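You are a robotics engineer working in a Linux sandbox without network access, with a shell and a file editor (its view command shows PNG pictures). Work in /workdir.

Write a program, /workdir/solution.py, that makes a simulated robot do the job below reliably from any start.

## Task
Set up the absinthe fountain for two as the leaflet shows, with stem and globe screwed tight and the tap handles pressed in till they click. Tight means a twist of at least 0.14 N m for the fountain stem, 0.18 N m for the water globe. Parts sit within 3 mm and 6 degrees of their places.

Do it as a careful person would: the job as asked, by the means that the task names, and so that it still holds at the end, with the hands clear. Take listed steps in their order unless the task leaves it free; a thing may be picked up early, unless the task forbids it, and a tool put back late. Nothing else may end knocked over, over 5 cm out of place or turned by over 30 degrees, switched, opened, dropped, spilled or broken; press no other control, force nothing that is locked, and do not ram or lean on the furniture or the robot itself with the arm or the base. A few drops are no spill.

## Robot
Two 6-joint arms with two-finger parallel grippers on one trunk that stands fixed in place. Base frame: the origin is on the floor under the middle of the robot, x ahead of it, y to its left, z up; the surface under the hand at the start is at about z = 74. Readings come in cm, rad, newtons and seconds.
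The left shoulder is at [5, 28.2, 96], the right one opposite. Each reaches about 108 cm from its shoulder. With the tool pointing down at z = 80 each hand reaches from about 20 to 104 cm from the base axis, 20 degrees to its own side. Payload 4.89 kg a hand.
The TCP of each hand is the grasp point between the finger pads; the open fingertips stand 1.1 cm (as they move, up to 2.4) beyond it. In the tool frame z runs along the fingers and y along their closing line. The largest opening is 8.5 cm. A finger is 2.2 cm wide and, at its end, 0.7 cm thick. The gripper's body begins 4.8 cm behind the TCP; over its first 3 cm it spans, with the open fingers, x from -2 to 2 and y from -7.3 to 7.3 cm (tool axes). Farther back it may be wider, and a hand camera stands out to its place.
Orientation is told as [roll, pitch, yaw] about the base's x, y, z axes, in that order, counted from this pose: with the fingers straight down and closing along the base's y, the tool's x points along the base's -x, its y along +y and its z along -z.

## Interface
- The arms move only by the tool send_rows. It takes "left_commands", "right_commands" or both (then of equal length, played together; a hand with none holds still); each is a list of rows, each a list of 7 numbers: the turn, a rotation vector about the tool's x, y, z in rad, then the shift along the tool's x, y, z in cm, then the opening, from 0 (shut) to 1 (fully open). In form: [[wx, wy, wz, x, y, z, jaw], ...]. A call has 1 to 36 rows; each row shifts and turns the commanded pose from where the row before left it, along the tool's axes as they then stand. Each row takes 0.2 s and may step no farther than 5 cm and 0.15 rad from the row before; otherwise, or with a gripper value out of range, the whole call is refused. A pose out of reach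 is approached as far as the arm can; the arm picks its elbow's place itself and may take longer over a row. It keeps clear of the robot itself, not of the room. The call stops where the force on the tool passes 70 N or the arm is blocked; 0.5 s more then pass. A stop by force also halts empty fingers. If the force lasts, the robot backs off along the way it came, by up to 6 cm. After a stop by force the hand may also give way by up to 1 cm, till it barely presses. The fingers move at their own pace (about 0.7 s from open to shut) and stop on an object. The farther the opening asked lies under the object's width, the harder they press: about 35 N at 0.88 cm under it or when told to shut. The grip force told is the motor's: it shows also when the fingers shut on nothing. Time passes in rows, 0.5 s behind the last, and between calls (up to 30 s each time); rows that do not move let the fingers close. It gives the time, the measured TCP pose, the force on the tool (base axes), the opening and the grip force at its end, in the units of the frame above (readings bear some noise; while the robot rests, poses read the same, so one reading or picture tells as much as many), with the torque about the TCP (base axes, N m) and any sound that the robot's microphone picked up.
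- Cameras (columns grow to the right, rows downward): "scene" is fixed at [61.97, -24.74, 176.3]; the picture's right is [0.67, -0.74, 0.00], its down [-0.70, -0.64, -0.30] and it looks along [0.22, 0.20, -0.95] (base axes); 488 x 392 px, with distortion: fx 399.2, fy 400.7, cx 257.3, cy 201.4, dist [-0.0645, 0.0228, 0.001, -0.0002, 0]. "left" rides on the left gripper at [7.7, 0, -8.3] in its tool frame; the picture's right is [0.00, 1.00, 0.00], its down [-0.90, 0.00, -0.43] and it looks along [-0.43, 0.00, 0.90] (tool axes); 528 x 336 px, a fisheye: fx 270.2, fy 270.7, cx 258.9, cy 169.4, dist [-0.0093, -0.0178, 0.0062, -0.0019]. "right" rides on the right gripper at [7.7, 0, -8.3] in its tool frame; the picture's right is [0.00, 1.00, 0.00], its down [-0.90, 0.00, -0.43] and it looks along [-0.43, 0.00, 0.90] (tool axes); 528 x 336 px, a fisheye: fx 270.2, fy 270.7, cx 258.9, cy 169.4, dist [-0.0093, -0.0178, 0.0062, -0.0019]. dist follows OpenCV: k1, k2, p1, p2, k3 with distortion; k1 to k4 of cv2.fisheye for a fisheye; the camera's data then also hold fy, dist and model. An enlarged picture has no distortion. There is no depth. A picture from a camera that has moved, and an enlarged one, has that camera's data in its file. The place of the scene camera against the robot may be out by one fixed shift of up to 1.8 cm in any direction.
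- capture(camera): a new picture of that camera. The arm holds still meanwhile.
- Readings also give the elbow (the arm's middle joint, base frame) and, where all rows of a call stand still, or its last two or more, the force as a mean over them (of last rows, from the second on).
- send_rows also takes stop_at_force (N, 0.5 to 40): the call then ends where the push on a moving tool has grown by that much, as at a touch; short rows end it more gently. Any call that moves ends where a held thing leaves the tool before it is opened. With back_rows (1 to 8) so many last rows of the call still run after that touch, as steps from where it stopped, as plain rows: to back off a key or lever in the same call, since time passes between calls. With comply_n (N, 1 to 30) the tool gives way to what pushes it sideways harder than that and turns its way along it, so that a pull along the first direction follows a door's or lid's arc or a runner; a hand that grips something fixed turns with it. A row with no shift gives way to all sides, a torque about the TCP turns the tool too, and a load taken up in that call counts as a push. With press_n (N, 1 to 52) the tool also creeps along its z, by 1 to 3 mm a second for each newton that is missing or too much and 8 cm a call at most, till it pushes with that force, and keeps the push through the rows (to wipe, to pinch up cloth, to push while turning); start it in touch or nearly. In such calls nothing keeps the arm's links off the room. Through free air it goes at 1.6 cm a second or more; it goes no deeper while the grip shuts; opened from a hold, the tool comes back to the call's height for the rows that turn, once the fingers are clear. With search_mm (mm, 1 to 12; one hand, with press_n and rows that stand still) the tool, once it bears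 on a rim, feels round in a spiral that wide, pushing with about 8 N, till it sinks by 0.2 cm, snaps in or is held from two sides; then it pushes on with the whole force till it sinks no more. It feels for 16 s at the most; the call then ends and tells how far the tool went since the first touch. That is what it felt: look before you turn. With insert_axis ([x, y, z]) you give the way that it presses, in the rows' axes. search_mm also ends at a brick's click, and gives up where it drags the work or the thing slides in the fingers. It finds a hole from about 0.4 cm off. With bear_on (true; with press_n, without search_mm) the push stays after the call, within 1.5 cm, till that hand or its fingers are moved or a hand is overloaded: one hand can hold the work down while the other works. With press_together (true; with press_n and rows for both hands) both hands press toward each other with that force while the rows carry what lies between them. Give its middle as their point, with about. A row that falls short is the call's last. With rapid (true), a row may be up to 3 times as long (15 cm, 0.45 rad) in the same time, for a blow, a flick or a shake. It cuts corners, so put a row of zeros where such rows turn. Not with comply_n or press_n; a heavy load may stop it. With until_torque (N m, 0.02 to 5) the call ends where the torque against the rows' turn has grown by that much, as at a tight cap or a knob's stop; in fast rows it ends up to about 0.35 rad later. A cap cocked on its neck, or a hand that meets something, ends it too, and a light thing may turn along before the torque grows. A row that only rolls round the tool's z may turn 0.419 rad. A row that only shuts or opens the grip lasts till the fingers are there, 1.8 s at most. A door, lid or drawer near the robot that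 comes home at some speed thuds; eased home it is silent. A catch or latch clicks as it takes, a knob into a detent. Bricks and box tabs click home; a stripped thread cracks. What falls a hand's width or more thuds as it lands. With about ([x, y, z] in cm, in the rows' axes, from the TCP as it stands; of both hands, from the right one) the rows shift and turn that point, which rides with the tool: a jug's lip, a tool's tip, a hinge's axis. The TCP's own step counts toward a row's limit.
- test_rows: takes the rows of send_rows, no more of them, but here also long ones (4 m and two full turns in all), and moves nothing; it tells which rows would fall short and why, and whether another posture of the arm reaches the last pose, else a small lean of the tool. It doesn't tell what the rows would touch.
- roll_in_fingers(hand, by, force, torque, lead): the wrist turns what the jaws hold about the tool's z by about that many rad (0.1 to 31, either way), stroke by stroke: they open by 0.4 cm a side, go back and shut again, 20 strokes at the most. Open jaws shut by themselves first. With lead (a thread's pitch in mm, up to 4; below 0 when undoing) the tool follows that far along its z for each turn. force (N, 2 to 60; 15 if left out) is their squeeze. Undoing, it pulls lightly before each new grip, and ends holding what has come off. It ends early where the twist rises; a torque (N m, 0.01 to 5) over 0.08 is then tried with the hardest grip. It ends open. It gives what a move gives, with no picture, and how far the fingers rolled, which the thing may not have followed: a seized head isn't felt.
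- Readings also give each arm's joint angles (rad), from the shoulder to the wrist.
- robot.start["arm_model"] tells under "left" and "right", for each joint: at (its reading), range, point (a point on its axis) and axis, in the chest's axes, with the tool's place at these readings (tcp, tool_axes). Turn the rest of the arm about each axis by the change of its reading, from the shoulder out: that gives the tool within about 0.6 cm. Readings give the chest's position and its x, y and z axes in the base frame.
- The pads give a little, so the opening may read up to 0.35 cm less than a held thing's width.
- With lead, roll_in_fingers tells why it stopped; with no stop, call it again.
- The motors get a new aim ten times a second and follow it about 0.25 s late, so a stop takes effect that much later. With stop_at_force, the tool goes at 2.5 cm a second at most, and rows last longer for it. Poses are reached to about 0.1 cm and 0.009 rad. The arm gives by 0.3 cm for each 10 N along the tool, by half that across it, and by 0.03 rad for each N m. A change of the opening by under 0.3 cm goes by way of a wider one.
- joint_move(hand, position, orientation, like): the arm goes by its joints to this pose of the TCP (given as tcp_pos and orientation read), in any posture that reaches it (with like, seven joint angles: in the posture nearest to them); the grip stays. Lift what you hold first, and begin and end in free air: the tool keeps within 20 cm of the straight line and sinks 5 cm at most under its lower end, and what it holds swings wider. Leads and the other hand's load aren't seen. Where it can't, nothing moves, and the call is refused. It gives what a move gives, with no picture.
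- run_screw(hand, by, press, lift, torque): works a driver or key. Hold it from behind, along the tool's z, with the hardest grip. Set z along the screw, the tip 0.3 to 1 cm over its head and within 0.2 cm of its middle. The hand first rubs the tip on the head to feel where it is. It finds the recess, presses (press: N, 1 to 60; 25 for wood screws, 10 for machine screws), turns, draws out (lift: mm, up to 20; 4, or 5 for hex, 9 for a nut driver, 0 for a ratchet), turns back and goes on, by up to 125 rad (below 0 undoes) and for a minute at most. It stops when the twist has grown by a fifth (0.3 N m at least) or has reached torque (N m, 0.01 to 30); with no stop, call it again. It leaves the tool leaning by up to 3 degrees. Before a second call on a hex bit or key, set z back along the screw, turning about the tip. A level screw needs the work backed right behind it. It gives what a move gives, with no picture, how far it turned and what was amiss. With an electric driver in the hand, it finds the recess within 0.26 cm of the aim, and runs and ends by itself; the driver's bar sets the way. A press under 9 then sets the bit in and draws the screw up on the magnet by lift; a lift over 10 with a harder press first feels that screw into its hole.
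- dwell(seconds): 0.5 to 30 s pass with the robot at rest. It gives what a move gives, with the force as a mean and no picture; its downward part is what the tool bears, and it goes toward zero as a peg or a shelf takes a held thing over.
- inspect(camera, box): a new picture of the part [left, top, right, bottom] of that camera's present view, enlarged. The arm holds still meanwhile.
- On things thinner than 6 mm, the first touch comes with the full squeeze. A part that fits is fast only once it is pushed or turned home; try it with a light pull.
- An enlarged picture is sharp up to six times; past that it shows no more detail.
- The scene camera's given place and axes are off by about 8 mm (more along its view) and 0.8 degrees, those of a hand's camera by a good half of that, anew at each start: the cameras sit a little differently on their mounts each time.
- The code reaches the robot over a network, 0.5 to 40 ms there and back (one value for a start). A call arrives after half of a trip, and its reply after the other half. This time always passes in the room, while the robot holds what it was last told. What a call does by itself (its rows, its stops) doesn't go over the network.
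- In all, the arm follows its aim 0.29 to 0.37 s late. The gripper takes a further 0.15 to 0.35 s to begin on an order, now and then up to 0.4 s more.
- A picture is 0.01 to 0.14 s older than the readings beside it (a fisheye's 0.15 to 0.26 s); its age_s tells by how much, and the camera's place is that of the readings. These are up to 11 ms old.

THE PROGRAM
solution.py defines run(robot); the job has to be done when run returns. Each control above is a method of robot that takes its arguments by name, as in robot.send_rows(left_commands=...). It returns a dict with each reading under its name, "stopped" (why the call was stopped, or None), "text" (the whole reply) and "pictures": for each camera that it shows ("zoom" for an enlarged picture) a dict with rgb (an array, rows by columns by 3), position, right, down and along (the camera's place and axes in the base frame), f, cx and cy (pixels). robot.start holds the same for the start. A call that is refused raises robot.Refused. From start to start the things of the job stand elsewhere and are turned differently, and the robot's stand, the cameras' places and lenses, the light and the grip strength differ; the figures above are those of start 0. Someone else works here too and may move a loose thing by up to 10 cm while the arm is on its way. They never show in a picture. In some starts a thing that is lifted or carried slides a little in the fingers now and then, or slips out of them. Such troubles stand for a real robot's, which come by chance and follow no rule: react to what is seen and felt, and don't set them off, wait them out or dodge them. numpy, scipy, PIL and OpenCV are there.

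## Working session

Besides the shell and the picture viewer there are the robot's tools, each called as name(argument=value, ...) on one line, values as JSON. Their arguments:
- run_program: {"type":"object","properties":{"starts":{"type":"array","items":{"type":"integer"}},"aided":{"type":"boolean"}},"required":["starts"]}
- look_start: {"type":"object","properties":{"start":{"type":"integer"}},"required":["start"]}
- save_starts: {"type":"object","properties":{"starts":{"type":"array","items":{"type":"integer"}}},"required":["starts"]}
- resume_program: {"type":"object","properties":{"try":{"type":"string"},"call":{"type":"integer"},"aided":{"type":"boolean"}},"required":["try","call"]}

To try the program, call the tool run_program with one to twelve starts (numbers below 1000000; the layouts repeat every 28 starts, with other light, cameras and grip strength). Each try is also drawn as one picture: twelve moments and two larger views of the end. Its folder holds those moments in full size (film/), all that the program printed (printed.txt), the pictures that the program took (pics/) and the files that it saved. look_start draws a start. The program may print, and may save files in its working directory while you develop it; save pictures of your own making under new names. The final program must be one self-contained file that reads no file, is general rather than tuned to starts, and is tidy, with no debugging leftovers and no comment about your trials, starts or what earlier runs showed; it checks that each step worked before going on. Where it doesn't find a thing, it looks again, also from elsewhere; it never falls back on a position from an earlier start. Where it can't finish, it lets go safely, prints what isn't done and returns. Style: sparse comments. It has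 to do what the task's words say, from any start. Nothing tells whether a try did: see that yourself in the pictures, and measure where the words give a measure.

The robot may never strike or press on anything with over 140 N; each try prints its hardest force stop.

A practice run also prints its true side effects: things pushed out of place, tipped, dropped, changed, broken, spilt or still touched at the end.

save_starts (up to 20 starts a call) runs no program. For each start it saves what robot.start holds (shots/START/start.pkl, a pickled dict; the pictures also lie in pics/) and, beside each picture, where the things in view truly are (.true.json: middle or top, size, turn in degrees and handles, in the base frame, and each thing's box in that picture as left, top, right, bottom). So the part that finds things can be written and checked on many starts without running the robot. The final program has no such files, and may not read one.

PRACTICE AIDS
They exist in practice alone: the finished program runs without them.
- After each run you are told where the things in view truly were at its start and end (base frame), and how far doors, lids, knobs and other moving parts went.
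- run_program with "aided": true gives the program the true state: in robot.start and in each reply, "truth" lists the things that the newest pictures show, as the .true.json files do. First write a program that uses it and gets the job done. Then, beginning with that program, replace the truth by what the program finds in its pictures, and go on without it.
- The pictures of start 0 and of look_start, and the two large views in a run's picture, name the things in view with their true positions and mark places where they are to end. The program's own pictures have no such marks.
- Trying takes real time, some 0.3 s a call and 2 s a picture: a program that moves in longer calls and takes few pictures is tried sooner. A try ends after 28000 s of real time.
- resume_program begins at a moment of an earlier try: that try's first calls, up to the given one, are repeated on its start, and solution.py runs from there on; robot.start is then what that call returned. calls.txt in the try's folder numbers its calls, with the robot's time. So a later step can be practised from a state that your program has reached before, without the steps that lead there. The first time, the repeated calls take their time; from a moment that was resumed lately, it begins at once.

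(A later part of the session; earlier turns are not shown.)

```bash
cd /workdir; export OMP_NUM_THREADS=1; (timeout 300 python tools/fake.py -b 4 > /tmp/f0 2>&1 & timeout 300 python tools/fake.py -d 7 >/tmp/f1 2>&1; wait); tail -n 4 /tmp/f0 /tmp/f1; cat src/*.py > solution.py; python -m py_compile solution.py; awk 'length>120' solution.py; python -m pyflakes solution.py 2>&1 | head; grep -n "open(\|pickle\|truth\|dbg" solution.py; md5sum solution.py; rm -rf /tmp/src_bak_1610; cp -r src /tmp/src_bak_1610; cat tools/st.py
```

```text
==> /tmp/f0 <==
== 4
The fountain is set up.
  sug:R12f> sug:R22f> ste:R38 a135 bar:L30 han:L38 han:L22 glo:R38 a135 glo:L38> bas:R22 lid:L30 gla:L62 gla:L46 spo:L46 spo:L38 sug:L56f sug:L48
  sim 1079s calls 359 pics 202 cpu 14s {'plan_move': 6} OK 

==> /tmp/f1 <==
At the basket: the basket slipped out of the fingers
The fountain is set up.
  ste:L38 ste:L55rough> ste:R38 a135 bar:L38 bar:L22f han:R22 han:L22 glo:L38 glo:L38 a120 bas:L22 bas:R22f lid:R22 gla:L54 gla:L54 spo:R38 spo:R38 sug:R40 sug:R56f
  sim 1305s calls 410 pics 240 cpu 29s {'plan_move': 20, 'trapped_parts': 15} OK 
python3.13: No module named pyflakes
91acec4eaa824330a0b63e369397f93f  solution.py
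"""st.py < text: scores lines 'NAME: fountain base middle [..], turned ..; ...' against the leaflet."""
import re,sys
sys.path.insert(0,'/workdir/tools')
from score import report
cols=[]
for line in sys.stdin:
    if 'middle' not in line: continue
    name,rest=line.split(':',1)
    T=[dict(name=m[1].strip(),centre=[float(x) for x in m[2].split(',')],yaw=float(m[3]),tilt=0) for m in re.finditer(r'([a-z ]+) middle \[([^\]]+)\], turned (-?[\d.]+)',rest)]
    r=report(T); cols.append([name]+r+['(not in view)']*(13-len(r)))
for k in range(0,len(cols),4):
    for row in zip(*cols[k:k+4]): print('  '.join(r.ljust(37) for r in row))
```

run_program(starts=[25,26,27,88,43,45])

```text
start 25: the program ran to its end; ended at 1530 s after 747 calls; force stops 0; side effects: none; picture: runs/028_start25/film.png
truly, at the start (base frame, cm): fountain base middle [84.1, 16.5, 76.6], turned -88.0 degrees; tap crossbar middle [62.4, 29.1, 75.1], turned 103.0 degrees; ice basket middle [62.5, 10.4, 75.9], turned -87.0 degrees; fountain lid middle [92.1, -17.2, 76.0], turned -92.0 degrees; absinthe glass middle [86.1, -6.9, 79.3], turned 117.0 degrees; slotted spoon middle [61.5, -4.8, 75.3], turned -83.0 degrees; sugar cube middle [72.2, 7.0, 74.8], turned 176.0 degrees; absinthe glass middle [77.2, -17.3, 79.3], turned 36.0 degrees; slotted spoon middle [68.3, -4.0, 75.3], turned -83.0 degrees; sugar cube middle [94.1, 12.5, 74.8], turned -82.0 degrees; fountain stem middle [84.9, 44.9, 84.3], turned 18.0 degrees; tap handle middle [70.0, 23.5, 75.9], turned 70.0 degrees; tap handle middle [74.8, 15.7, 75.9], turned -43.0 degrees; water globe middle [96.5, 63.2, 79.0], turned 175.0 degrees; drying block middle [63.8, 46.0, 75.0], turned -90.0 degrees; spoon rest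 middle [64.9, -4.7, 74.6], turned -83.0 degrees
truly, at the end (base frame, cm): fountain base middle [83.9, 16.5, 76.6], turned -88.0 degrees; tap crossbar middle [83.8, 16.4, 94.1], turned -88.0 degrees; ice basket middle [83.9, 16.4, 107.7], turned -163.0 degrees; fountain lid middle [83.9, 16.4, 110.9], turned -117.0 degrees; absinthe glass middle [84.2, 6.8, 81.1], turned 146.0 degrees; slotted spoon middle [81.0, 26.1, 86.5], turned -178.0 degrees; sugar cube middle [83.6, 26.3, 87.4], turned 92.0 degrees; absinthe glass middle [83.6, 26.2, 81.1], turned 0.0 degrees; slotted spoon middle [81.5, 6.7, 86.5], turned -178.0 degrees; sugar cube middle [84.2, 6.8, 87.4], turned 2.0 degrees; fountain stem middle [83.9, 16.5, 87.2], turned 10.0 degrees; tap handle middle [83.7, 22.8, 95.5], turned -87.0 degrees; tap handle middle [84.0, 10.0, 95.5], turned -87.0 degrees; water globe middle [83.9, 16.4, 102.0], turned 97.0 degrees
At the glass: the glass is no longer where it was seen
The fountain is set up.

start 26: the program ran to its end; ended at 1703 s after 893 calls; force stops 0; side effects: none; picture: runs/028_start26/film.png
truly, at the start (base frame, cm): fountain base middle [90.2, 3.0, 76.6], turned 95.0 degrees; tap crossbar middle [69.0, 8.2, 75.1], turned 48.0 degrees; ice basket middle [64.5, -7.9, 75.9], turned 66.0 degrees; fountain lid middle [74.2, -5.7, 76.0], turned 6.0 degrees; absinthe glass middle [89.0, -35.1, 79.3], turned -103.0 degrees; slotted spoon middle [62.9, -23.0, 75.3], turned -95.0 degrees; sugar cube middle [94.0, -17.9, 74.8], turned -63.0 degrees; absinthe glass middle [92.7, -26.6, 79.3], turned 93.0 degrees; slotted spoon middle [69.7, -23.7, 75.3], turned -95.0 degrees; sugar cube middle [86.0, -18.1, 74.8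], turned -51.0 degrees; fountain stem middle [74.7, 30.2, 84.3], turned 2.0 degrees; tap handle middle [75.6, 43.4, 75.9], turned 103.0 degrees; tap handle middle [89.6, 21.6, 75.9], turned 173.0 degrees; water globe middle [88.0, 32.0, 81.9], turned 11.0 degrees; drying block middle [63.8, 31.0, 75.0], turned -90.0 degrees; peg board middle [81.2, 30.5, 75.1], turned -88.0 degrees
truly, at the end (base frame, cm): fountain base middle [90.3, 3.0, 76.6], turned 95.0 degrees; tap crossbar middle [90.3, 2.9, 94.1], turned 94.0 degrees; ice basket middle [90.3, 3.0, 107.7], turned 48.0 degrees; fountain lid middle [90.3, 2.9, 110.9], turned -55.0 degrees; absinthe glass middle [89.4, 12.7, 81.1], turned -106.0 degrees; slotted spoon middle [91.9, 12.7, 86.5], turned 4.0 degrees; sugar cube middle [90.9, -6.7, 87.4], turned 5.0 degrees; absinthe glass middle [91.0, -6.8, 81.1], turned 165.0 degrees; slotted spoon middle [93.7, -6.6, 86.5], turned 4.0 degrees; sugar cube middle [89.2, 12.6, 87.4], turned -84.0 degrees; fountain stem middle [90.3, 3.0, 87.2], turned 35.0 degrees; tap handle middle [89.9, 9.3, 95.5], turned -87.0 degrees; tap handle middle [90.7, -3.5, 95.5], turned 95.0 degrees; water globe middle [90.3, 3.0, 102.0], turned 35.0 degrees
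The fountain is set up.

start 27: the program ran to its end; ended at 1438 s after 708 calls; force stops 0; side effects: none; picture: runs/028_start27/film.png
truly, at the start (base frame, cm): fountain base middle [92.1, 3.3, 76.6], turned 93.0 degrees; tap crossbar middle [75.8, 8.4, 75.1], turned -85.0 degrees; ice basket middle [70.5, -9.2, 75.9], turned 177.0 degrees; fountain lid middle [81.2, -8.6, 76.0], turned 6.0 degrees; absinthe glass middle [86.8, -19.0, 79.3], turned 63.0 degrees; slotted spoon middle [69.2, -29.2, 75.3], turned -75.0 degrees; sugar cube middle [73.3, -15.9, 74.8], turned -44.0 degrees; absinthe glass middle [102.1, -27.4, 79.3], turned 170.0 degrees; slotted spoon middle [75.8, -27.4, 75.3], turned -75.0 degrees; sugar cube middle [80.4, -16.0, 74.8], turned -92.0 degrees; fountain stem middle [77.8, 26.8, 84.3], turned -2.0 degrees; tap handle middle [85.6, 37.4, 75.9], turned -97.0 degrees; tap handle middle [65.5, -0.8, 75.9], turned 47.0 degrees; water globe middle [88.8, 26.4, 81.9], turned -2.0 degrees; spoon rest middle [72.6, -28.6, 74.6], turned -75.0 degrees; drying block middle [68.8, 26.0, 75.0], turned -90.0 degrees
truly, at the end (base frame, cm): fountain base middle [92.2, 3.3, 76.6], turned 92.0 degrees; tap crossbar middle [92.2, 3.3, 94.1], turned -87.0 degrees; ice basket middle [92.1, 3.2, 107.7], turned 131.0 degrees; fountain lid middle [92.1, 3.2, 110.9], turned -28.0 degrees; absinthe glass middle [92.5, -6.4, 81.1], turned 85.0 degrees; slotted spoon middle [94.5, 13.1, 86.5], turned 3.0 degrees; sugar cube middle [91.9, 12.9, 87.4], turned -89.0 degrees; absinthe glass middle [91.8, 13.0, 81.1], turned -179.0 degrees; slotted spoon middle [95.2, -6.2, 86.5], turned 2.0 degrees; sugar cube middle [92.6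, -6.4, 87.4], turned 92.0 degrees; fountain stem middle [92.2, 3.3, 87.2], turned 33.0 degrees; tap handle middle [91.9, 9.7, 95.5], turned -88.0 degrees; tap handle middle [92.5, -3.1, 95.5], turned 92.0 degrees; water globe middle [92.2, 3.3, 102.0], turned 15.0 degrees
The fountain is set up.

start 88: the program ran to its end; ended at 1709 s after 809 calls; force stops 0; side effects: none; picture: runs/028_start88/film.png
truly, at the start (base frame, cm): fountain base middle [83.0, -8.0, 76.6], turned -180.0 degrees; tap crossbar middle [92.9, 5.8, 75.1], turned 159.0 degrees; ice basket middle [75.4, 4.6, 75.9], turned -22.0 degrees; fountain lid middle [72.2, -19.8, 76.0], turned -71.0 degrees; absinthe glass middle [62.6, -11.8, 79.3], turned -1.0 degrees; slotted spoon middle [62.6, 12.8, 75.3], turned 171.0 degrees; sugar cube middle [84.6, -18.3, 74.8], turned 102.0 degrees; absinthe glass middle [48.7, -10.1, 79.3], turned -154.0 degrees; slotted spoon middle [61.5, 6.1, 75.3], turned 171.0 degrees; sugar cube middle [80.1, -20.6, 74.8], turned 131.0 degrees; fountain stem middle [106.5, -10.4, 84.3], turned -89.0 degrees; tap handle middle [96.5, 14.5, 75.9], turned 149.0 degrees; tap handle middle [86.7, 14.2, 75.9], turned -32.0 degrees; water globe middle [104.6, -29.7, 80.7], turned 85.0 degrees; spoon rest middle [61.8, 9.5, 74.6], turned 171.0 degrees; leaflet middle [75.9, -37.2, 87.3], turned 178.0 degrees
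truly, at the end (base frame, cm): fountain base middle [83.0, -8.2, 76.6], turned -180.0 degrees; tap crossbar middle [83.0, -8.3, 94.1], turned -179.0 degrees; ice basket middle [83.1, -8.2, 107.7], turned -20.0 degrees; fountain lid middle [83.1, -8.3, 110.9], turned -178.0 degrees; absinthe glass middle [92.6, -8.3, 81.1], turned -26.0 degrees; slotted spoon middle [73.4, -11.0, 86.5], turned -88.0 degrees; sugar cube middle [92.7, -8.2, 87.4], turned -90.0 degrees; absinthe glass middle [73.3, -8.4, 81.1], turned -158.0 degrees; slotted spoon middle [92.7, -10.9, 86.5], turned -90.0 degrees; sugar cube middle [73.3, -8.3, 87.4], turned 0.0 degrees; fountain stem middle [83.0, -8.2, 87.2], turned -45.0 degrees; tap handle middle [76.6, -8.3, 95.5], turned -179.0 degrees; tap handle middle [89.4, -8.2, 95.5], turned 0.0 degrees; water globe middle [83.0, -8.2, 102.0], turned -173.0 degrees
At the bar: the bar was not between the fingers as planned
At the spoon: the spoon was not between the fingers as planned
At the spoon: the spoon was not between the fingers as planned
At the sugar: the sugar is no longer where it was seen
The fountain is set up.

start 43: the program ran to its end; ended at 1561 s after 750 calls; force stops 0; side effects: none; picture: runs/028_start43/film.png
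truly, at the start (base frame, cm): fountain base middle [83.0, -2.0, 76.6], turned -90.0 degrees; tap crossbar middle [72.1, 5.2, 75.1], turned -98.0 degrees; ice basket middle [62.7, -4.6, 75.9], turned -129.0 degrees; fountain lid middle [84.4, -24.1, 76.0], turned -68.0 degrees; absinthe glass middle [96.2, -20.1, 79.3], turned 67.0 degrees; slotted spoon middle [65.0, -33.8, 75.3], turned -90.0 degrees; sugar cube middle [95.1, -1.0, 74.8], turned -128.0 degrees; absinthe glass middle [79.2, -34.9, 79.3], turned -71.0 degrees; slotted spoon middle [71.8, -33.8, 75.3], turned -90.0 degrees; sugar cube middle [90.1, -40.0, 74.8], turned 7.0 degrees; fountain stem middle [74.6, 26.1, 84.3], turned 19.0 degrees; tap handle middle [63.2, 14.4, 75.9], turned 58.0 degrees; tap handle middle [68.1, 39.4, 75.9], turned -123.0 degrees; water globe middle [91.3, 27.1, 81.9], turned -177.0 degrees; drying block middle [63.8, 26.0, 75.0], turned -90.0 degrees; spoon rest middle [68.4, -34.1, 74.6], turned -90.0 degrees
truly, at the end (base frame, cm): fountain base middle [82.8, -2.2, 76.6], turned -91.0 degrees; tap crossbar middle [82.8, -2.2, 94.1], turned -89.0 degrees; ice basket middle [82.8, -2.2, 107.7], turned 177.0 degrees; fountain lid middle [82.8, -2.2, 110.9], turned -32.0 degrees; absinthe glass middle [83.0, 7.4, 81.1], turned 35.0 degrees; slotted spoon middle [80.0, -11.8, 86.5], turned 179.0 degrees; sugar cube middle [83.0, 7.5, 87.4], turned 89.0 degrees; absinthe glass middle [82.6, -11.8, 81.1], turned -47.0 degrees; slotted spoon middle [80.3, 7.6, 86.5], turned 179.0 degrees; sugar cube middle [82.6, -11.8, 87.4], turned 90.0 degrees; fountain stem middle [82.8, -2.2, 87.2], turned 77.0 degrees; tap handle middle [82.9, -8.6, 95.5], turned 90.0 degrees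; tap handle middle [82.7, 4.2, 95.5], turned 90.0 degrees; water globe middle [82.8, -2.2, 102.0], turned -146.0 degrees; back bar lamp switch rocker middle [67.0, 58.5, 119.3], turned to 7.0 degrees (shut -7.0, open 7.0)
truly, parts that move: back bar lamp switch rocker turns from -7 (shut) to 7 (open) degrees: 7 at the start, 7 to 7 on the way, 7 at the end
At the stem: the sugar was not between the fingers as planned
At the handle: the handle slipped out of the fingers
At the handle: the handle slipped out of the fingers
The fountain is set up.

start 45: the program ran to its end; ended at 1657 s after 809 calls; force stops 0; side effects: none; picture: runs/028_start45/film.png
truly, at the start (base frame, cm): fountain base middle [83.0, 3.0, 76.6], turned -90.0 degrees; tap crossbar middle [66.3, 9.8, 75.1], turned -51.0 degrees; ice basket middle [62.6, -5.2, 75.9], turned 125.0 degrees; fountain lid middle [72.2, -7.8, 76.0], turned -8.0 degrees; absinthe glass middle [92.2, -28.3, 79.3], turned 18.0 degrees; slotted spoon middle [65.8, -23.9, 75.3], turned -101.0 degrees; sugar cube middle [91.3, -19.1, 74.8], turned 128.0 degrees; absinthe glass middle [82.8, -23.6, 79.3], turned -50.0 degrees; slotted spoon middle [72.5, -25.1, 75.3], turned -101.0 degrees; sugar cube middle [92.3, 0.0, 74.8], turned -136.0 degrees; fountain stem middle [77.1, 29.4, 84.3], turned 11.0 degrees; tap handle middle [66.9, 47.3, 75.9], turned -166.0 degrees; tap handle middle [74.3, 40.7, 75.9], turned 162.0 degrees; water globe middle [102.9, 28.1, 79.0], turned 97.0 degrees; spoon rest middle [69.1, -24.8, 74.6], turned -101.0 degrees; drying block middle [63.8, 31.0, 75.0], turned -90.0 degrees
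truly, at the end (base frame, cm): fountain base middle [82.9, 3.0, 76.6], turned -90.0 degrees; tap crossbar middle [82.9, 2.9, 94.1], turned -87.0 degrees; ice basket middle [82.8, 3.0, 107.7], turned 75.0 degrees; fountain lid middle [82.8, 2.9, 110.9], turned -40.0 degrees; absinthe glass middle [82.9, 12.6, 81.1], turned 8.0 degrees; slotted spoon middle [80.3, 12.6, 86.5], turned 180.0 degrees; sugar cube middle [82.8, -6.6, 87.4], turned 90.0 degrees; absinthe glass middle [82.9, -6.7, 81.1], turned 15.0 degrees; slotted spoon middle [80.1, -6.6, 86.5], turned 179.0 degrees; sugar cube middle [83.0, 12.7, 87.4], turned -2.0 degrees; fountain stem middle [82.9, 3.0, 87.2], turned 29.0 degrees; tap handle middle [82.6, 9.3, 95.5], turned 93.0 degrees; tap handle middle [83.3, -3.5, 95.5], turned -87.0 degrees; water globe middle [82.9, 3.0, 102.0], turned 137.0 degrees
At the globe: the globe cannot be put down as it sits in the fingers
At the spoon: the spoon slipped out of the fingers
At the sugar: the sugar cannot be put down as it sits in the fingers
At the sugar: the sugar has been shifted
At the sugar: the sugar slipped out of the fingers
The fountain is set up.
```

```bash
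cd /workdir; cat tools/score.py; python tools/st.py <<'E'
25: fountain base middle [83.9, 16.5, 76.6], turned -88.0 degrees; tap crossbar middle [83.8, 16.4, 94.1], turned -88.0 degrees; ice basket middle [83.9, 16.4, 107.7], turned -163.0 degrees; fountain lid middle [83.9, 16.4, 110.9], turned -117.0 degrees; absinthe glass middle [84.2, 6.8, 81.1], turned 146.0 degrees; slotted spoon middle [81.0, 26.1, 86.5], turned -178.0 degrees; sugar cube middle [83.6, 26.3, 87.4], turned 92.0 degrees; absinthe glass middle [83.6, 26.2, 81.1], turned 0.0 degrees; slotted spoon middle [81.5, 6.7, 86.5], turned -178.0 degrees; sugar cube middle [84.2, 6.8, 87.4], turned 2.0 degrees; fountain stem middle [83.9, 16.5, 87.2], turned 10.0 degrees; tap handle middle [83.7, 22.8, 95.5], turned -87.0 degrees; tap handle middle [84.0, 10.0, 95.5], turned -87.0 degrees; water globe middle [83.9, 16.4, 102.0], turned 97.0 degrees
26: fountain base middle [90.3, 3.0, 76.6], turned 95.0 degrees; tap crossbar middle [90.3, 2.9, 94.1], turned 94.0 degrees; ice basket middle [90.3, 3.0, 107.7], turned 48.0 degrees; fountain lid middle [90.3, 2.9, 110.9], turned -55.0 degrees; absinthe glass middle [89.4, 12.7, 81.1], turned -106.0 degrees; slotted spoon middle [91.9, 12.7, 86.5], turned 4.0 degrees; sugar cube middle [90.9, -6.7, 87.4], turned 5.0 degrees; absinthe glass middle [91.0, -6.8, 81.1], turned 165.0 degrees; slotted spoon middle [93.7, -6.6, 86.5], turned 4.0 degrees; sugar cube middle [89.2, 12.6, 87.4], turned -84.0 degrees; fountain stem middle [90.3, 3.0, 87.2], turned 35.0 degrees; tap handle middle [89.9, 9.3, 95.5], turned -87.0 degrees; tap handle middle [90.7, -3.5, 95.5], turned 95.0 degrees; water globe middle [90.3, 3.0, 102.0], turned 35.0 degrees
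27: fountain base middle [92.2, 3.3, 76.6], turned 92.0 degrees; tap crossbar middle [92.2, 3.3, 94.1], turned -87.0 degrees; ice basket middle [92.1, 3.2, 107.7], turned 131.0 degrees; fountain lid middle [92.1, 3.2, 110.9], turned -28.0 degrees; absinthe glass middle [92.5, -6.4, 81.1], turned 85.0 degrees; slotted spoon middle [94.5, 13.1, 86.5], turned 3.0 degrees; sugar cube middle [91.9, 12.9, 87.4], turned -89.0 degrees; absinthe glass middle [91.8, 13.0, 81.1], turned -179.0 degrees; slotted spoon middle [95.2, -6.2, 86.5], turned 2.0 degrees; sugar cube middle [92.6, -6.4, 87.4], turned 92.0 degrees; fountain stem middle [92.2, 3.3, 87.2], turned 33.0 degrees; tap handle middle [91.9, 9.7, 95.5], turned -88.0 degrees; tap handle middle [92.5, -3.1, 95.5], turned 92.0 degrees; water globe middle [92.2, 3.3, 102.0], turned 15.0 degrees
88: fountain base middle [83.0, -8.2, 76.6], turned -180.0 degrees; tap crossbar middle [83.0, -8.3, 94.1], turned -179.0 degrees; ice basket middle [83.1, -8.2, 107.7], turned -20.0 degrees; fountain lid middle [83.1, -8.3, 110.9], turned -178.0 degrees; absinthe glass middle [92.6, -8.3, 81.1], turned -26.0 degrees; slotted spoon middle [73.4, -11.0, 86.5], turned -88.0 degrees; sugar cube middle [92.7, -8.2, 87.4], turned -90.0 degrees; absinthe glass middle [73.3, -8.4, 81.1], turned -158.0 degrees; slotted spoon middle [92.7, -10.9, 86.5], turned -90.0 degrees; sugar cube middle [73.3, -8.3, 87.4], turned 0.0 degrees; fountain stem middle [83.0, -8.2, 87.2], turned -45.0 degrees; tap handle middle [76.6, -8.3, 95.5], turned -179.0 degrees; tap handle middle [89.4, -8.2, 95.5], turned 0.0 degrees; water globe middle [83.0, -8.2, 102.0], turned -173.0 degrees
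43: fountain base middle [82.8, -2.2, 76.6], turned -91.0 degrees; tap crossbar middle [82.8, -2.2, 94.1], turned -89.0 degrees; ice basket middle [82.8, -2.2, 107.7], turned 177.0 degrees; fountain lid middle [82.8, -2.2, 110.9], turned -32.0 degrees; absinthe glass middle [83.0, 7.4, 81.1], turned 35.0 degrees; slotted spoon middle [80.0, -11.8, 86.5], turned 179.0 degrees; sugar cube middle [83.0, 7.5, 87.4], turned 89.0 degrees; absinthe glass middle [82.6, -11.8, 81.1], turned -47.0 degrees; slotted spoon middle [80.3, 7.6, 86.5], turned 179.0 degrees; sugar cube middle [82.6, -11.8, 87.4], turned 90.0 degrees; fountain stem middle [82.8, -2.2, 87.2], turned 77.0 degrees; tap handle middle [82.9, -8.6, 95.5], turned 90.0 degrees; tap handle middle [82.7, 4.2, 95.5], turned 90.0 degrees; water globe middle [82.8, -2.2, 102.0], turned -146.0 degrees
45: fountain base middle [82.9, 3.0, 76.6], turned -90.0 degrees; tap crossbar middle [82.9, 2.9, 94.1], turned -87.0 degrees; ice basket middle [82.8, 3.0, 107.7], turned 75.0 degrees; fountain lid middle [82.8, 2.9, 110.9], turned -40.0 degrees; absinthe glass middle [82.9, 12.6, 81.1], turned 8.0 degrees; slotted spoon middle [80.3, 12.6, 86.5], turned 180.0 degrees; sugar cube middle [82.8, -6.6, 87.4], turned 90.0 degrees; absinthe glass middle [82.9, -6.7, 81.1], turned 15.0 degrees; slotted spoon middle [80.1, -6.6, 86.5], turned 179.0 degrees; sugar cube middle [83.0, 12.7, 87.4], turned -2.0 degrees; fountain stem middle [82.9, 3.0, 87.2], turned 29.0 degrees; tap handle middle [82.6, 9.3, 95.5], turned 93.0 degrees; tap handle middle [83.3, -3.5, 95.5], turned -87.0 degrees; water globe middle [82.9, 3.0, 102.0], turned 137.0 degrees
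E
```

```text
"""score.py RUN_startN ...: the last logged truth against the leaflet."""
import pickle,sys,math,numpy as np
def wrap(a,p): return (a+p/2)%p-p/2
def report(T):
    by=lambda n:[u for u in T if u['name']==n]
    b=by('fountain base')[0]; c=np.array(b['centre']); y0=b['yaw']
    R=np.array([[math.cos(math.radians(y0)),math.sin(math.radians(y0)),0],[-math.sin(math.radians(y0)),math.cos(math.radians(y0)),0],[0,0,1]])
    out=[]
    for name,x,y,z,yaw,per in (('fountain stem',0,0,87.2,0,0),('tap crossbar',0,0,94.1,0,180),('tap handle',6.4,0,95.5,0,180),('water globe',0,0,102.0,0,0),('ice basket',0,0,107.7,0,0),('fountain lid',0,0,110.9,0,0),('absinthe glass',9.7,0,81.1,0,0),('slotted spoon',9.7,-2.65,86.5,-90,360),('sugar cube',9.7,0,87.4,0,90)):
        for u in sorted(by(name),key=lambda u:(R@(u['centre']-c))[0]):
            p=R@(np.array(u['centre'])-c); p[2]=u['centre'][2]; d=p-(math.copysign(x,p[0]),y,z)
            a=wrap(u['yaw']-y0-yaw,per) if per else 0
            out.append(f"{name.split()[-1][:6]:6} {d[0]:5.2f} {d[1]:5.2f} {d[2]:5.2f} |{np.linalg.norm(d):4.2f}{'!' if np.linalg.norm(d)>0.25 else ' '} {a:3.0f} {u['tilt']:.0f}")
    return out
if __name__=='__main__':
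    cols=[]
    for run in sys.argv[1:]:
        E=[]
        with open(f'/workdir/runs/{run}/log.pk','rb') as f:
            while True:
                try: E.append(pickle.load(f)['truth'])
                except EOFError: break
        T=[]
        for t in E[::-1][:40]:
            for u in t:
                if not any(v['name']==u['name'] and np.linalg.norm(np.subtract(v['centre'],u['centre']))<3 for v in T) and sum(v['name']==u['name'] for v in T)<(2 if u['name'] in('tap handle','absinthe glass','slotted spoon','sugar cube') else 1): T.append(u)
        cols.append([run.ljust(36)]+report(T))
    for k in range(0,len(cols),4):
        for row in zip(*cols[k:k+4]): print('   '.join(r.ljust(36) for r in row))
25                                     26                                     27                                     88                                   
stem    0.00  0.00  0.00 |0.00    0 0  stem    0.00  0.00  0.00 |0.00    0 0  stem    0.00  0.00  0.00 |0.00    0 0  stem    0.00  0.00  0.00 |0.00    0 0
crossb  0.10 -0.10  0.00 |0.14    0 0  crossb -0.10  0.01  0.00 |0.10   -1 0  crossb  0.00  0.00  0.00 |0.00    1 0  crossb  0.00  0.10  0.00 |0.10    1 0
handle  0.10  0.02  0.00 |0.10    1 0  handle -0.11  0.17  0.00 |0.20    0 0  handle -0.01 -0.08  0.00 |0.08    0 0  handle -0.00  0.00  0.00 |0.00    0 0
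handle  0.10 -0.13  0.00 |0.16    1 0  handle -0.09 -0.15  0.00 |0.17   -2 0  handle  0.01  0.08  0.00 |0.08    0 0  handle  0.00  0.10  0.00 |0.10    1 0
globe   0.10 -0.00  0.00 |0.10    0 0  globe   0.00  0.00  0.00 |0.00    0 0  globe   0.00  0.00  0.00 |0.00    0 0  globe   0.00  0.00  0.00 |0.00    0 0
basket  0.10 -0.00  0.00 |0.10    0 0  basket  0.00  0.00  0.00 |0.00    0 0  basket -0.10  0.10  0.00 |0.14    0 0  basket -0.10  0.00  0.00 |0.10    0 0
lid     0.10 -0.00  0.00 |0.10    0 0  lid    -0.10  0.01  0.00 |0.10    0 0  lid    -0.10  0.10  0.00 |0.14    0 0  lid    -0.10  0.10  0.00 |0.14    0 0
glass  -0.00  0.04  0.00 |0.04    0 0  glass  -0.12  0.16  0.00 |0.20    0 0  glass  -0.00  0.04  0.00 |0.04    0 0  glass   0.10  0.10  0.00 |0.14    0 0
glass   0.00 -0.04  0.00 |0.04    0 0  glass   0.04  0.05  0.00 |0.07    0 0  glass   0.01  0.06  0.00 |0.06    0 0  glass   0.00  0.20  0.00 |0.20    0 0
spoon   0.00  0.09  0.00 |0.09    0 0  spoon  -0.16  0.10  0.00 |0.19   -1 0  spoon   0.10 -0.02  0.00 |0.10    0 0  spoon  -0.00  5.35  0.00 |5.35! -180 0
spoon   0.01 -0.09  0.00 |0.09    0 0  spoon  -0.18  0.21  0.00 |0.27!  -1 0  spoon   0.01  0.01  0.00 |0.02    1 0  spoon  -0.10  5.45  0.00 |5.45! -178 0
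cube   -0.10  0.04  0.00 |0.11    0 0  cube   -0.02  0.25  0.00 |0.25    0 0  cube   -0.01 -0.06  0.00 |0.06    0 0  cube   -0.00  0.00  0.00 |0.00    0 0
cube    0.00 -0.04  0.00 |0.04    0 0  cube   -0.04  0.26  0.00 |0.26!   1 0  cube   -0.10 -0.04  0.00 |0.10   -1 0  cube    0.00  0.10  0.00 |0.10    0 0
43                                     45                                   
stem    0.00  0.00  0.00 |0.00    0 0  stem    0.00  0.00  0.00 |0.00    0 0
crossb  0.00  0.00  0.00 |0.00    2 0  crossb  0.10 -0.00  0.00 |0.10    3 0
handle  0.00 -0.21  0.00 |0.21    1 0  handle  0.10 -0.30  0.00 |0.32!   3 0
handle -0.00  0.21  0.00 |0.21    1 0  handle  0.10  0.40  0.00 |0.41!   3 0
globe   0.00  0.00  0.00 |0.00    0 0  globe   0.00  0.00  0.00 |0.00    0 0
basket  0.00  0.00  0.00 |0.00    0 0  basket -0.00 -0.10  0.00 |0.10    0 0
lid     0.00  0.00  0.00 |0.00    0 0  lid     0.10 -0.10  0.00 |0.14    0 0
glass   0.10  0.03  0.00 |0.10    0 0  glass   0.10  0.00  0.00 |0.10    0 0
glass  -0.10 -0.03  0.00 |0.10    0 0  glass   0.00 -0.00  0.00 |0.00    0 0
spoon  -0.05 -0.02  0.00 |0.06    0 0  spoon   0.10  0.05  0.00 |0.11    0 0
spoon  -0.05  0.02  0.00 |0.06    0 0  spoon  -0.10 -0.15  0.00 |0.18   -1 0
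cube   -0.00  0.03  0.00 |0.03    0 0  cube    0.00  0.10  0.00 |0.10   -2 0
cube   -0.10 -0.03  0.00 |0.10    1 0  cube   -0.10 -0.10  0.00 |0.14    0 0
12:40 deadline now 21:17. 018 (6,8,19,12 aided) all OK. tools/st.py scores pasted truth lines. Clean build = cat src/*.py
```

View /workdir/runs/028_start88/film.png

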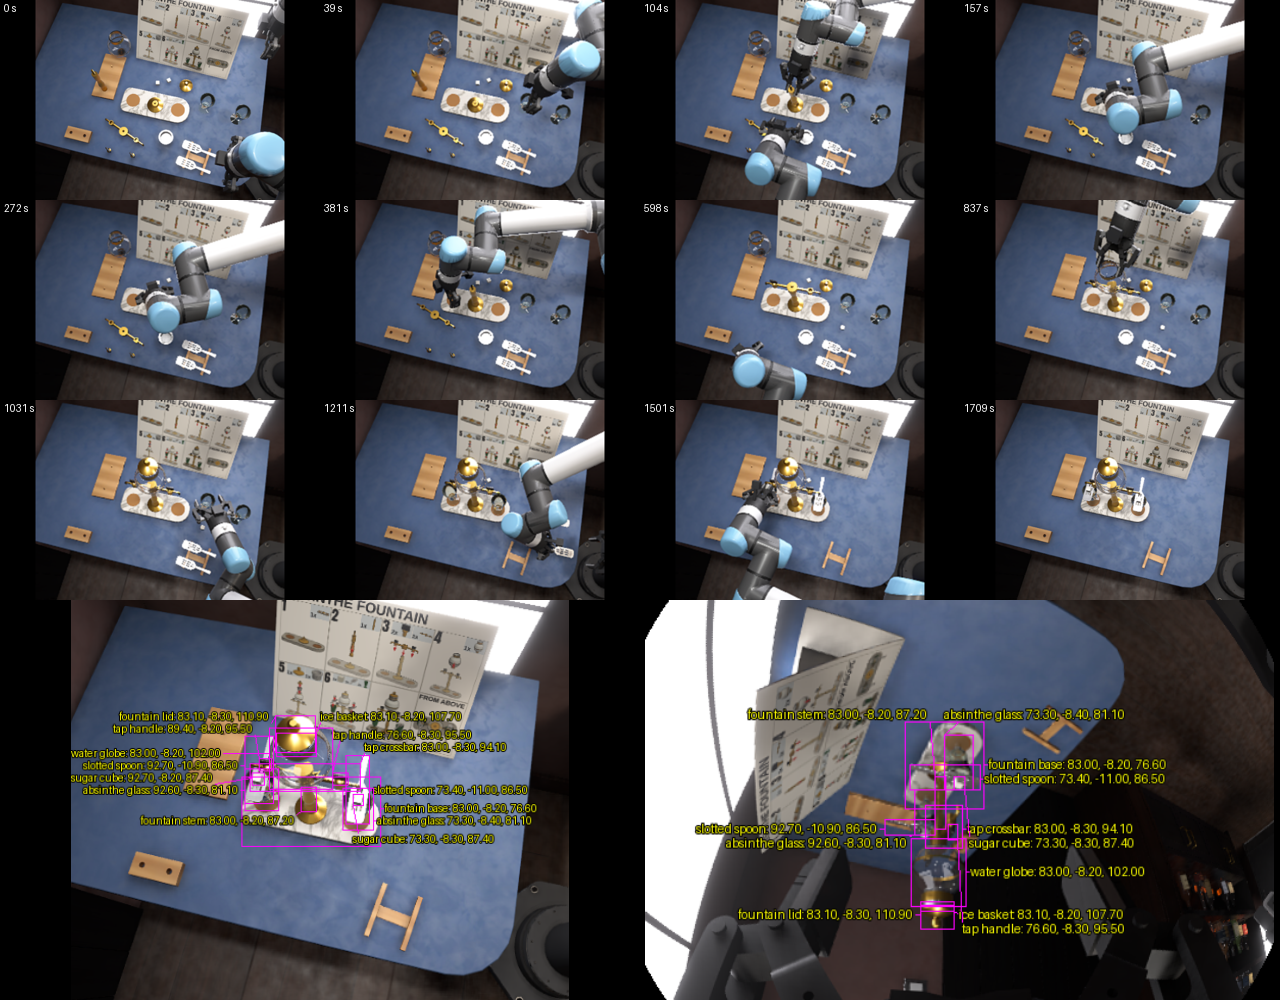

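```bash
cd /workdir; cat tools/track.py; cat tools/sv2.py; ls runs/028_start88/pics | head -50 | tr '\n' ' '; cat runs/028_start88/pics/$(ls runs/028_start88/pics | grep json | sed -n 12p); head -40 runs/028_start88/calls.txt
```

```text
"""track.py RUN KIND from to: truth against my estimate, picture by picture"""
exec(open('/workdir/tools/dev.py').read())
run,kind,a,b=sys.argv[1],sys.argv[2],int(sys.argv[3]),int(sys.argv[4])
with open(f'/workdir/runs/{run}/log.pk','rb') as f:
    for i in range(b+1):
        try: e=pickle.load(f)
        except EOFError: break
        for u in e['truth']:
            if i>=a and KIND.get(u['name'])==kind:
                Ts=[T for k,T in e['things'] if k==kind]; T=min(Ts,key=lambda T:norm(apply(T,SHAPES[kind].middle)-u['centre'])) if Ts else np.eye(4)
                print(i,e['call'],e['tag'],e['cam'],u['centre'],'tilt',u['tilt'],'yaw',u['yaw'],'| mine',apply(T,SHAPES[kind].middle).round(1),f'{math.degrees(tilt_of(T)):.0f}')
"""Replays the survey's finder for some kinds on recent logs. usage: sv2.py kinds runs"""
exec(open('/workdir/tools/dev.py').read())
def survey_of(run):
    E=[]
    with open(f'/workdir/runs/{run}/log.pk','rb') as f:
        while len({e['cam'] for e in E if e['tag']!='survey'})<2: E.append(pickle.load(f))
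    mounts={e['cam']:inv(e['tool'])@e['T'] for e in E if e['tag']!='survey' or len(e['things'])>2}
    V=[]
    for e in E:
        if len(e['things'])<=2 and e['cam']!='scene' and e['pic'].get('model')=='fisheye':
            v=View(e['pic'],e['cam'],e['tool']); v.opening,v.others,v.T,v.e=e['opening'],e['others'],e['tool']@mounts[e['cam']],e; V.append(v)
    e=next(e for e in E if len(e['things'])>2); w=World(); w.table=e['table']; w.things=[Thing(k,T) for k,T in e['things']]
    return w,V,[u for e in E for u in e['truth']]
if __name__=='__main__':
  for run in sys.argv[2:]:
    w,V,truth=survey_of(run); every=w.things; out=[]
    for kind in sys.argv[1].split(','):
        w.things=[t for t in every if t.kind not in list(RESTS)[list(RESTS).index(kind):]]
        r=find(w,V,kind,RESTS[kind][0],RESTS[kind][1],4 if kind in PAIRS else 3)
        out.append(kind+' '+' '.join(f"{s:.2f}"+('' if min(norm(u['centre']-t.middle()) for u in truth if KIND.get(u['name'])==kind)<.8 else 'x') for s,t in r))
    print(run,len(V),*out,flush=True)
000_left.json 000_left.png 000_right.json 000_right.png 000_scene.json 000_scene.png 003_left.json 003_left.png 004_right.json 004_right.png 007_left.json 007_left.png 008_right.json 008_right.png 010_left.json 010_left.png 011_right.json 011_right.png 012_scene.json 012_scene.png 015_zoom.json 015_zoom.png 016_left.json 016_left.png 018_zoom.json 018_zoom.png 021_zoom.json 021_zoom.png 023_zoom.json 023_zoom.png 024_left.json 024_left.png 028_zoom.json 028_zoom.png 029_right.json 029_right.png 032_zoom.json 032_zoom.png 034_zoom.json 034_zoom.png 037_zoom.json 037_zoom.png 038_right.json 038_right.png 040_left.json 040_left.png 042_right.json 042_right.png 043_zoom.json 043_zoom.png {"position": [82.77, 10.69, 106.25], "right": [0.9952, -0.0818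, 0.0539], "down": [-0.0975, -0.8781, 0.4683], "along": [0.009, -0.4713, -0.8819], "f": 270.2, "cx": 258.9, "cy": 169.4, "fy": 270.7, "dist": [-0.0093, -0.0178, 0.0062, -0.0019], "model": "fisheye", "age_s": 0.254}1 1.5 s send_rows
2 3.9 s send_rows
3 3.9 s capture
4 3.9 s capture
5 6.6 s send_rows
6 6.6 s capture
7 6.6 s capture
8 10.2 s send_rows
9 10.2 s capture
10 10.3 s capture
11 10.3 s capture
12 15.8 s send_rows
13 15.8 s inspect
14 15.8 s capture
15 18.7 s send_rows
16 18.7 s inspect
17 21.8 s send_rows
18 21.8 s inspect
19 25.8 s send_rows
20 25.8 s inspect
21 25.9 s capture
22 30.9 s send_rows
23 35.0 s send_rows
24 35.0 s inspect
25 35.0 s capture
26 39.1 s send_rows
27 39.1 s inspect
28 42.2 s send_rows
29 42.2 s inspect
30 45.2 s send_rows
31 45.2 s inspect
32 45.3 s capture
33 50.1 s send_rows
34 63.3 s capture
35 63.3 s capture
36 63.4 s inspect
37 63.4 s inspect
38 73.6 s send_rows
39 73.6 s inspect
40 77.5 s send_rows
```

save_starts(starts=[88,45,43,26])

```text
shots/88: start.pkl, pics/000_scene.true.json, pics/000_right.true.json, pics/000_left.true.json
shots/45: start.pkl, pics/000_scene.true.json, pics/000_right.true.json, pics/000_left.true.json
shots/43: start.pkl, pics/000_scene.true.json, pics/000_right.true.json, pics/000_left.true.json
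shots/26: start.pkl, pics/000_scene.true.json, pics/000_right.true.json, pics/000_left.true.json
```

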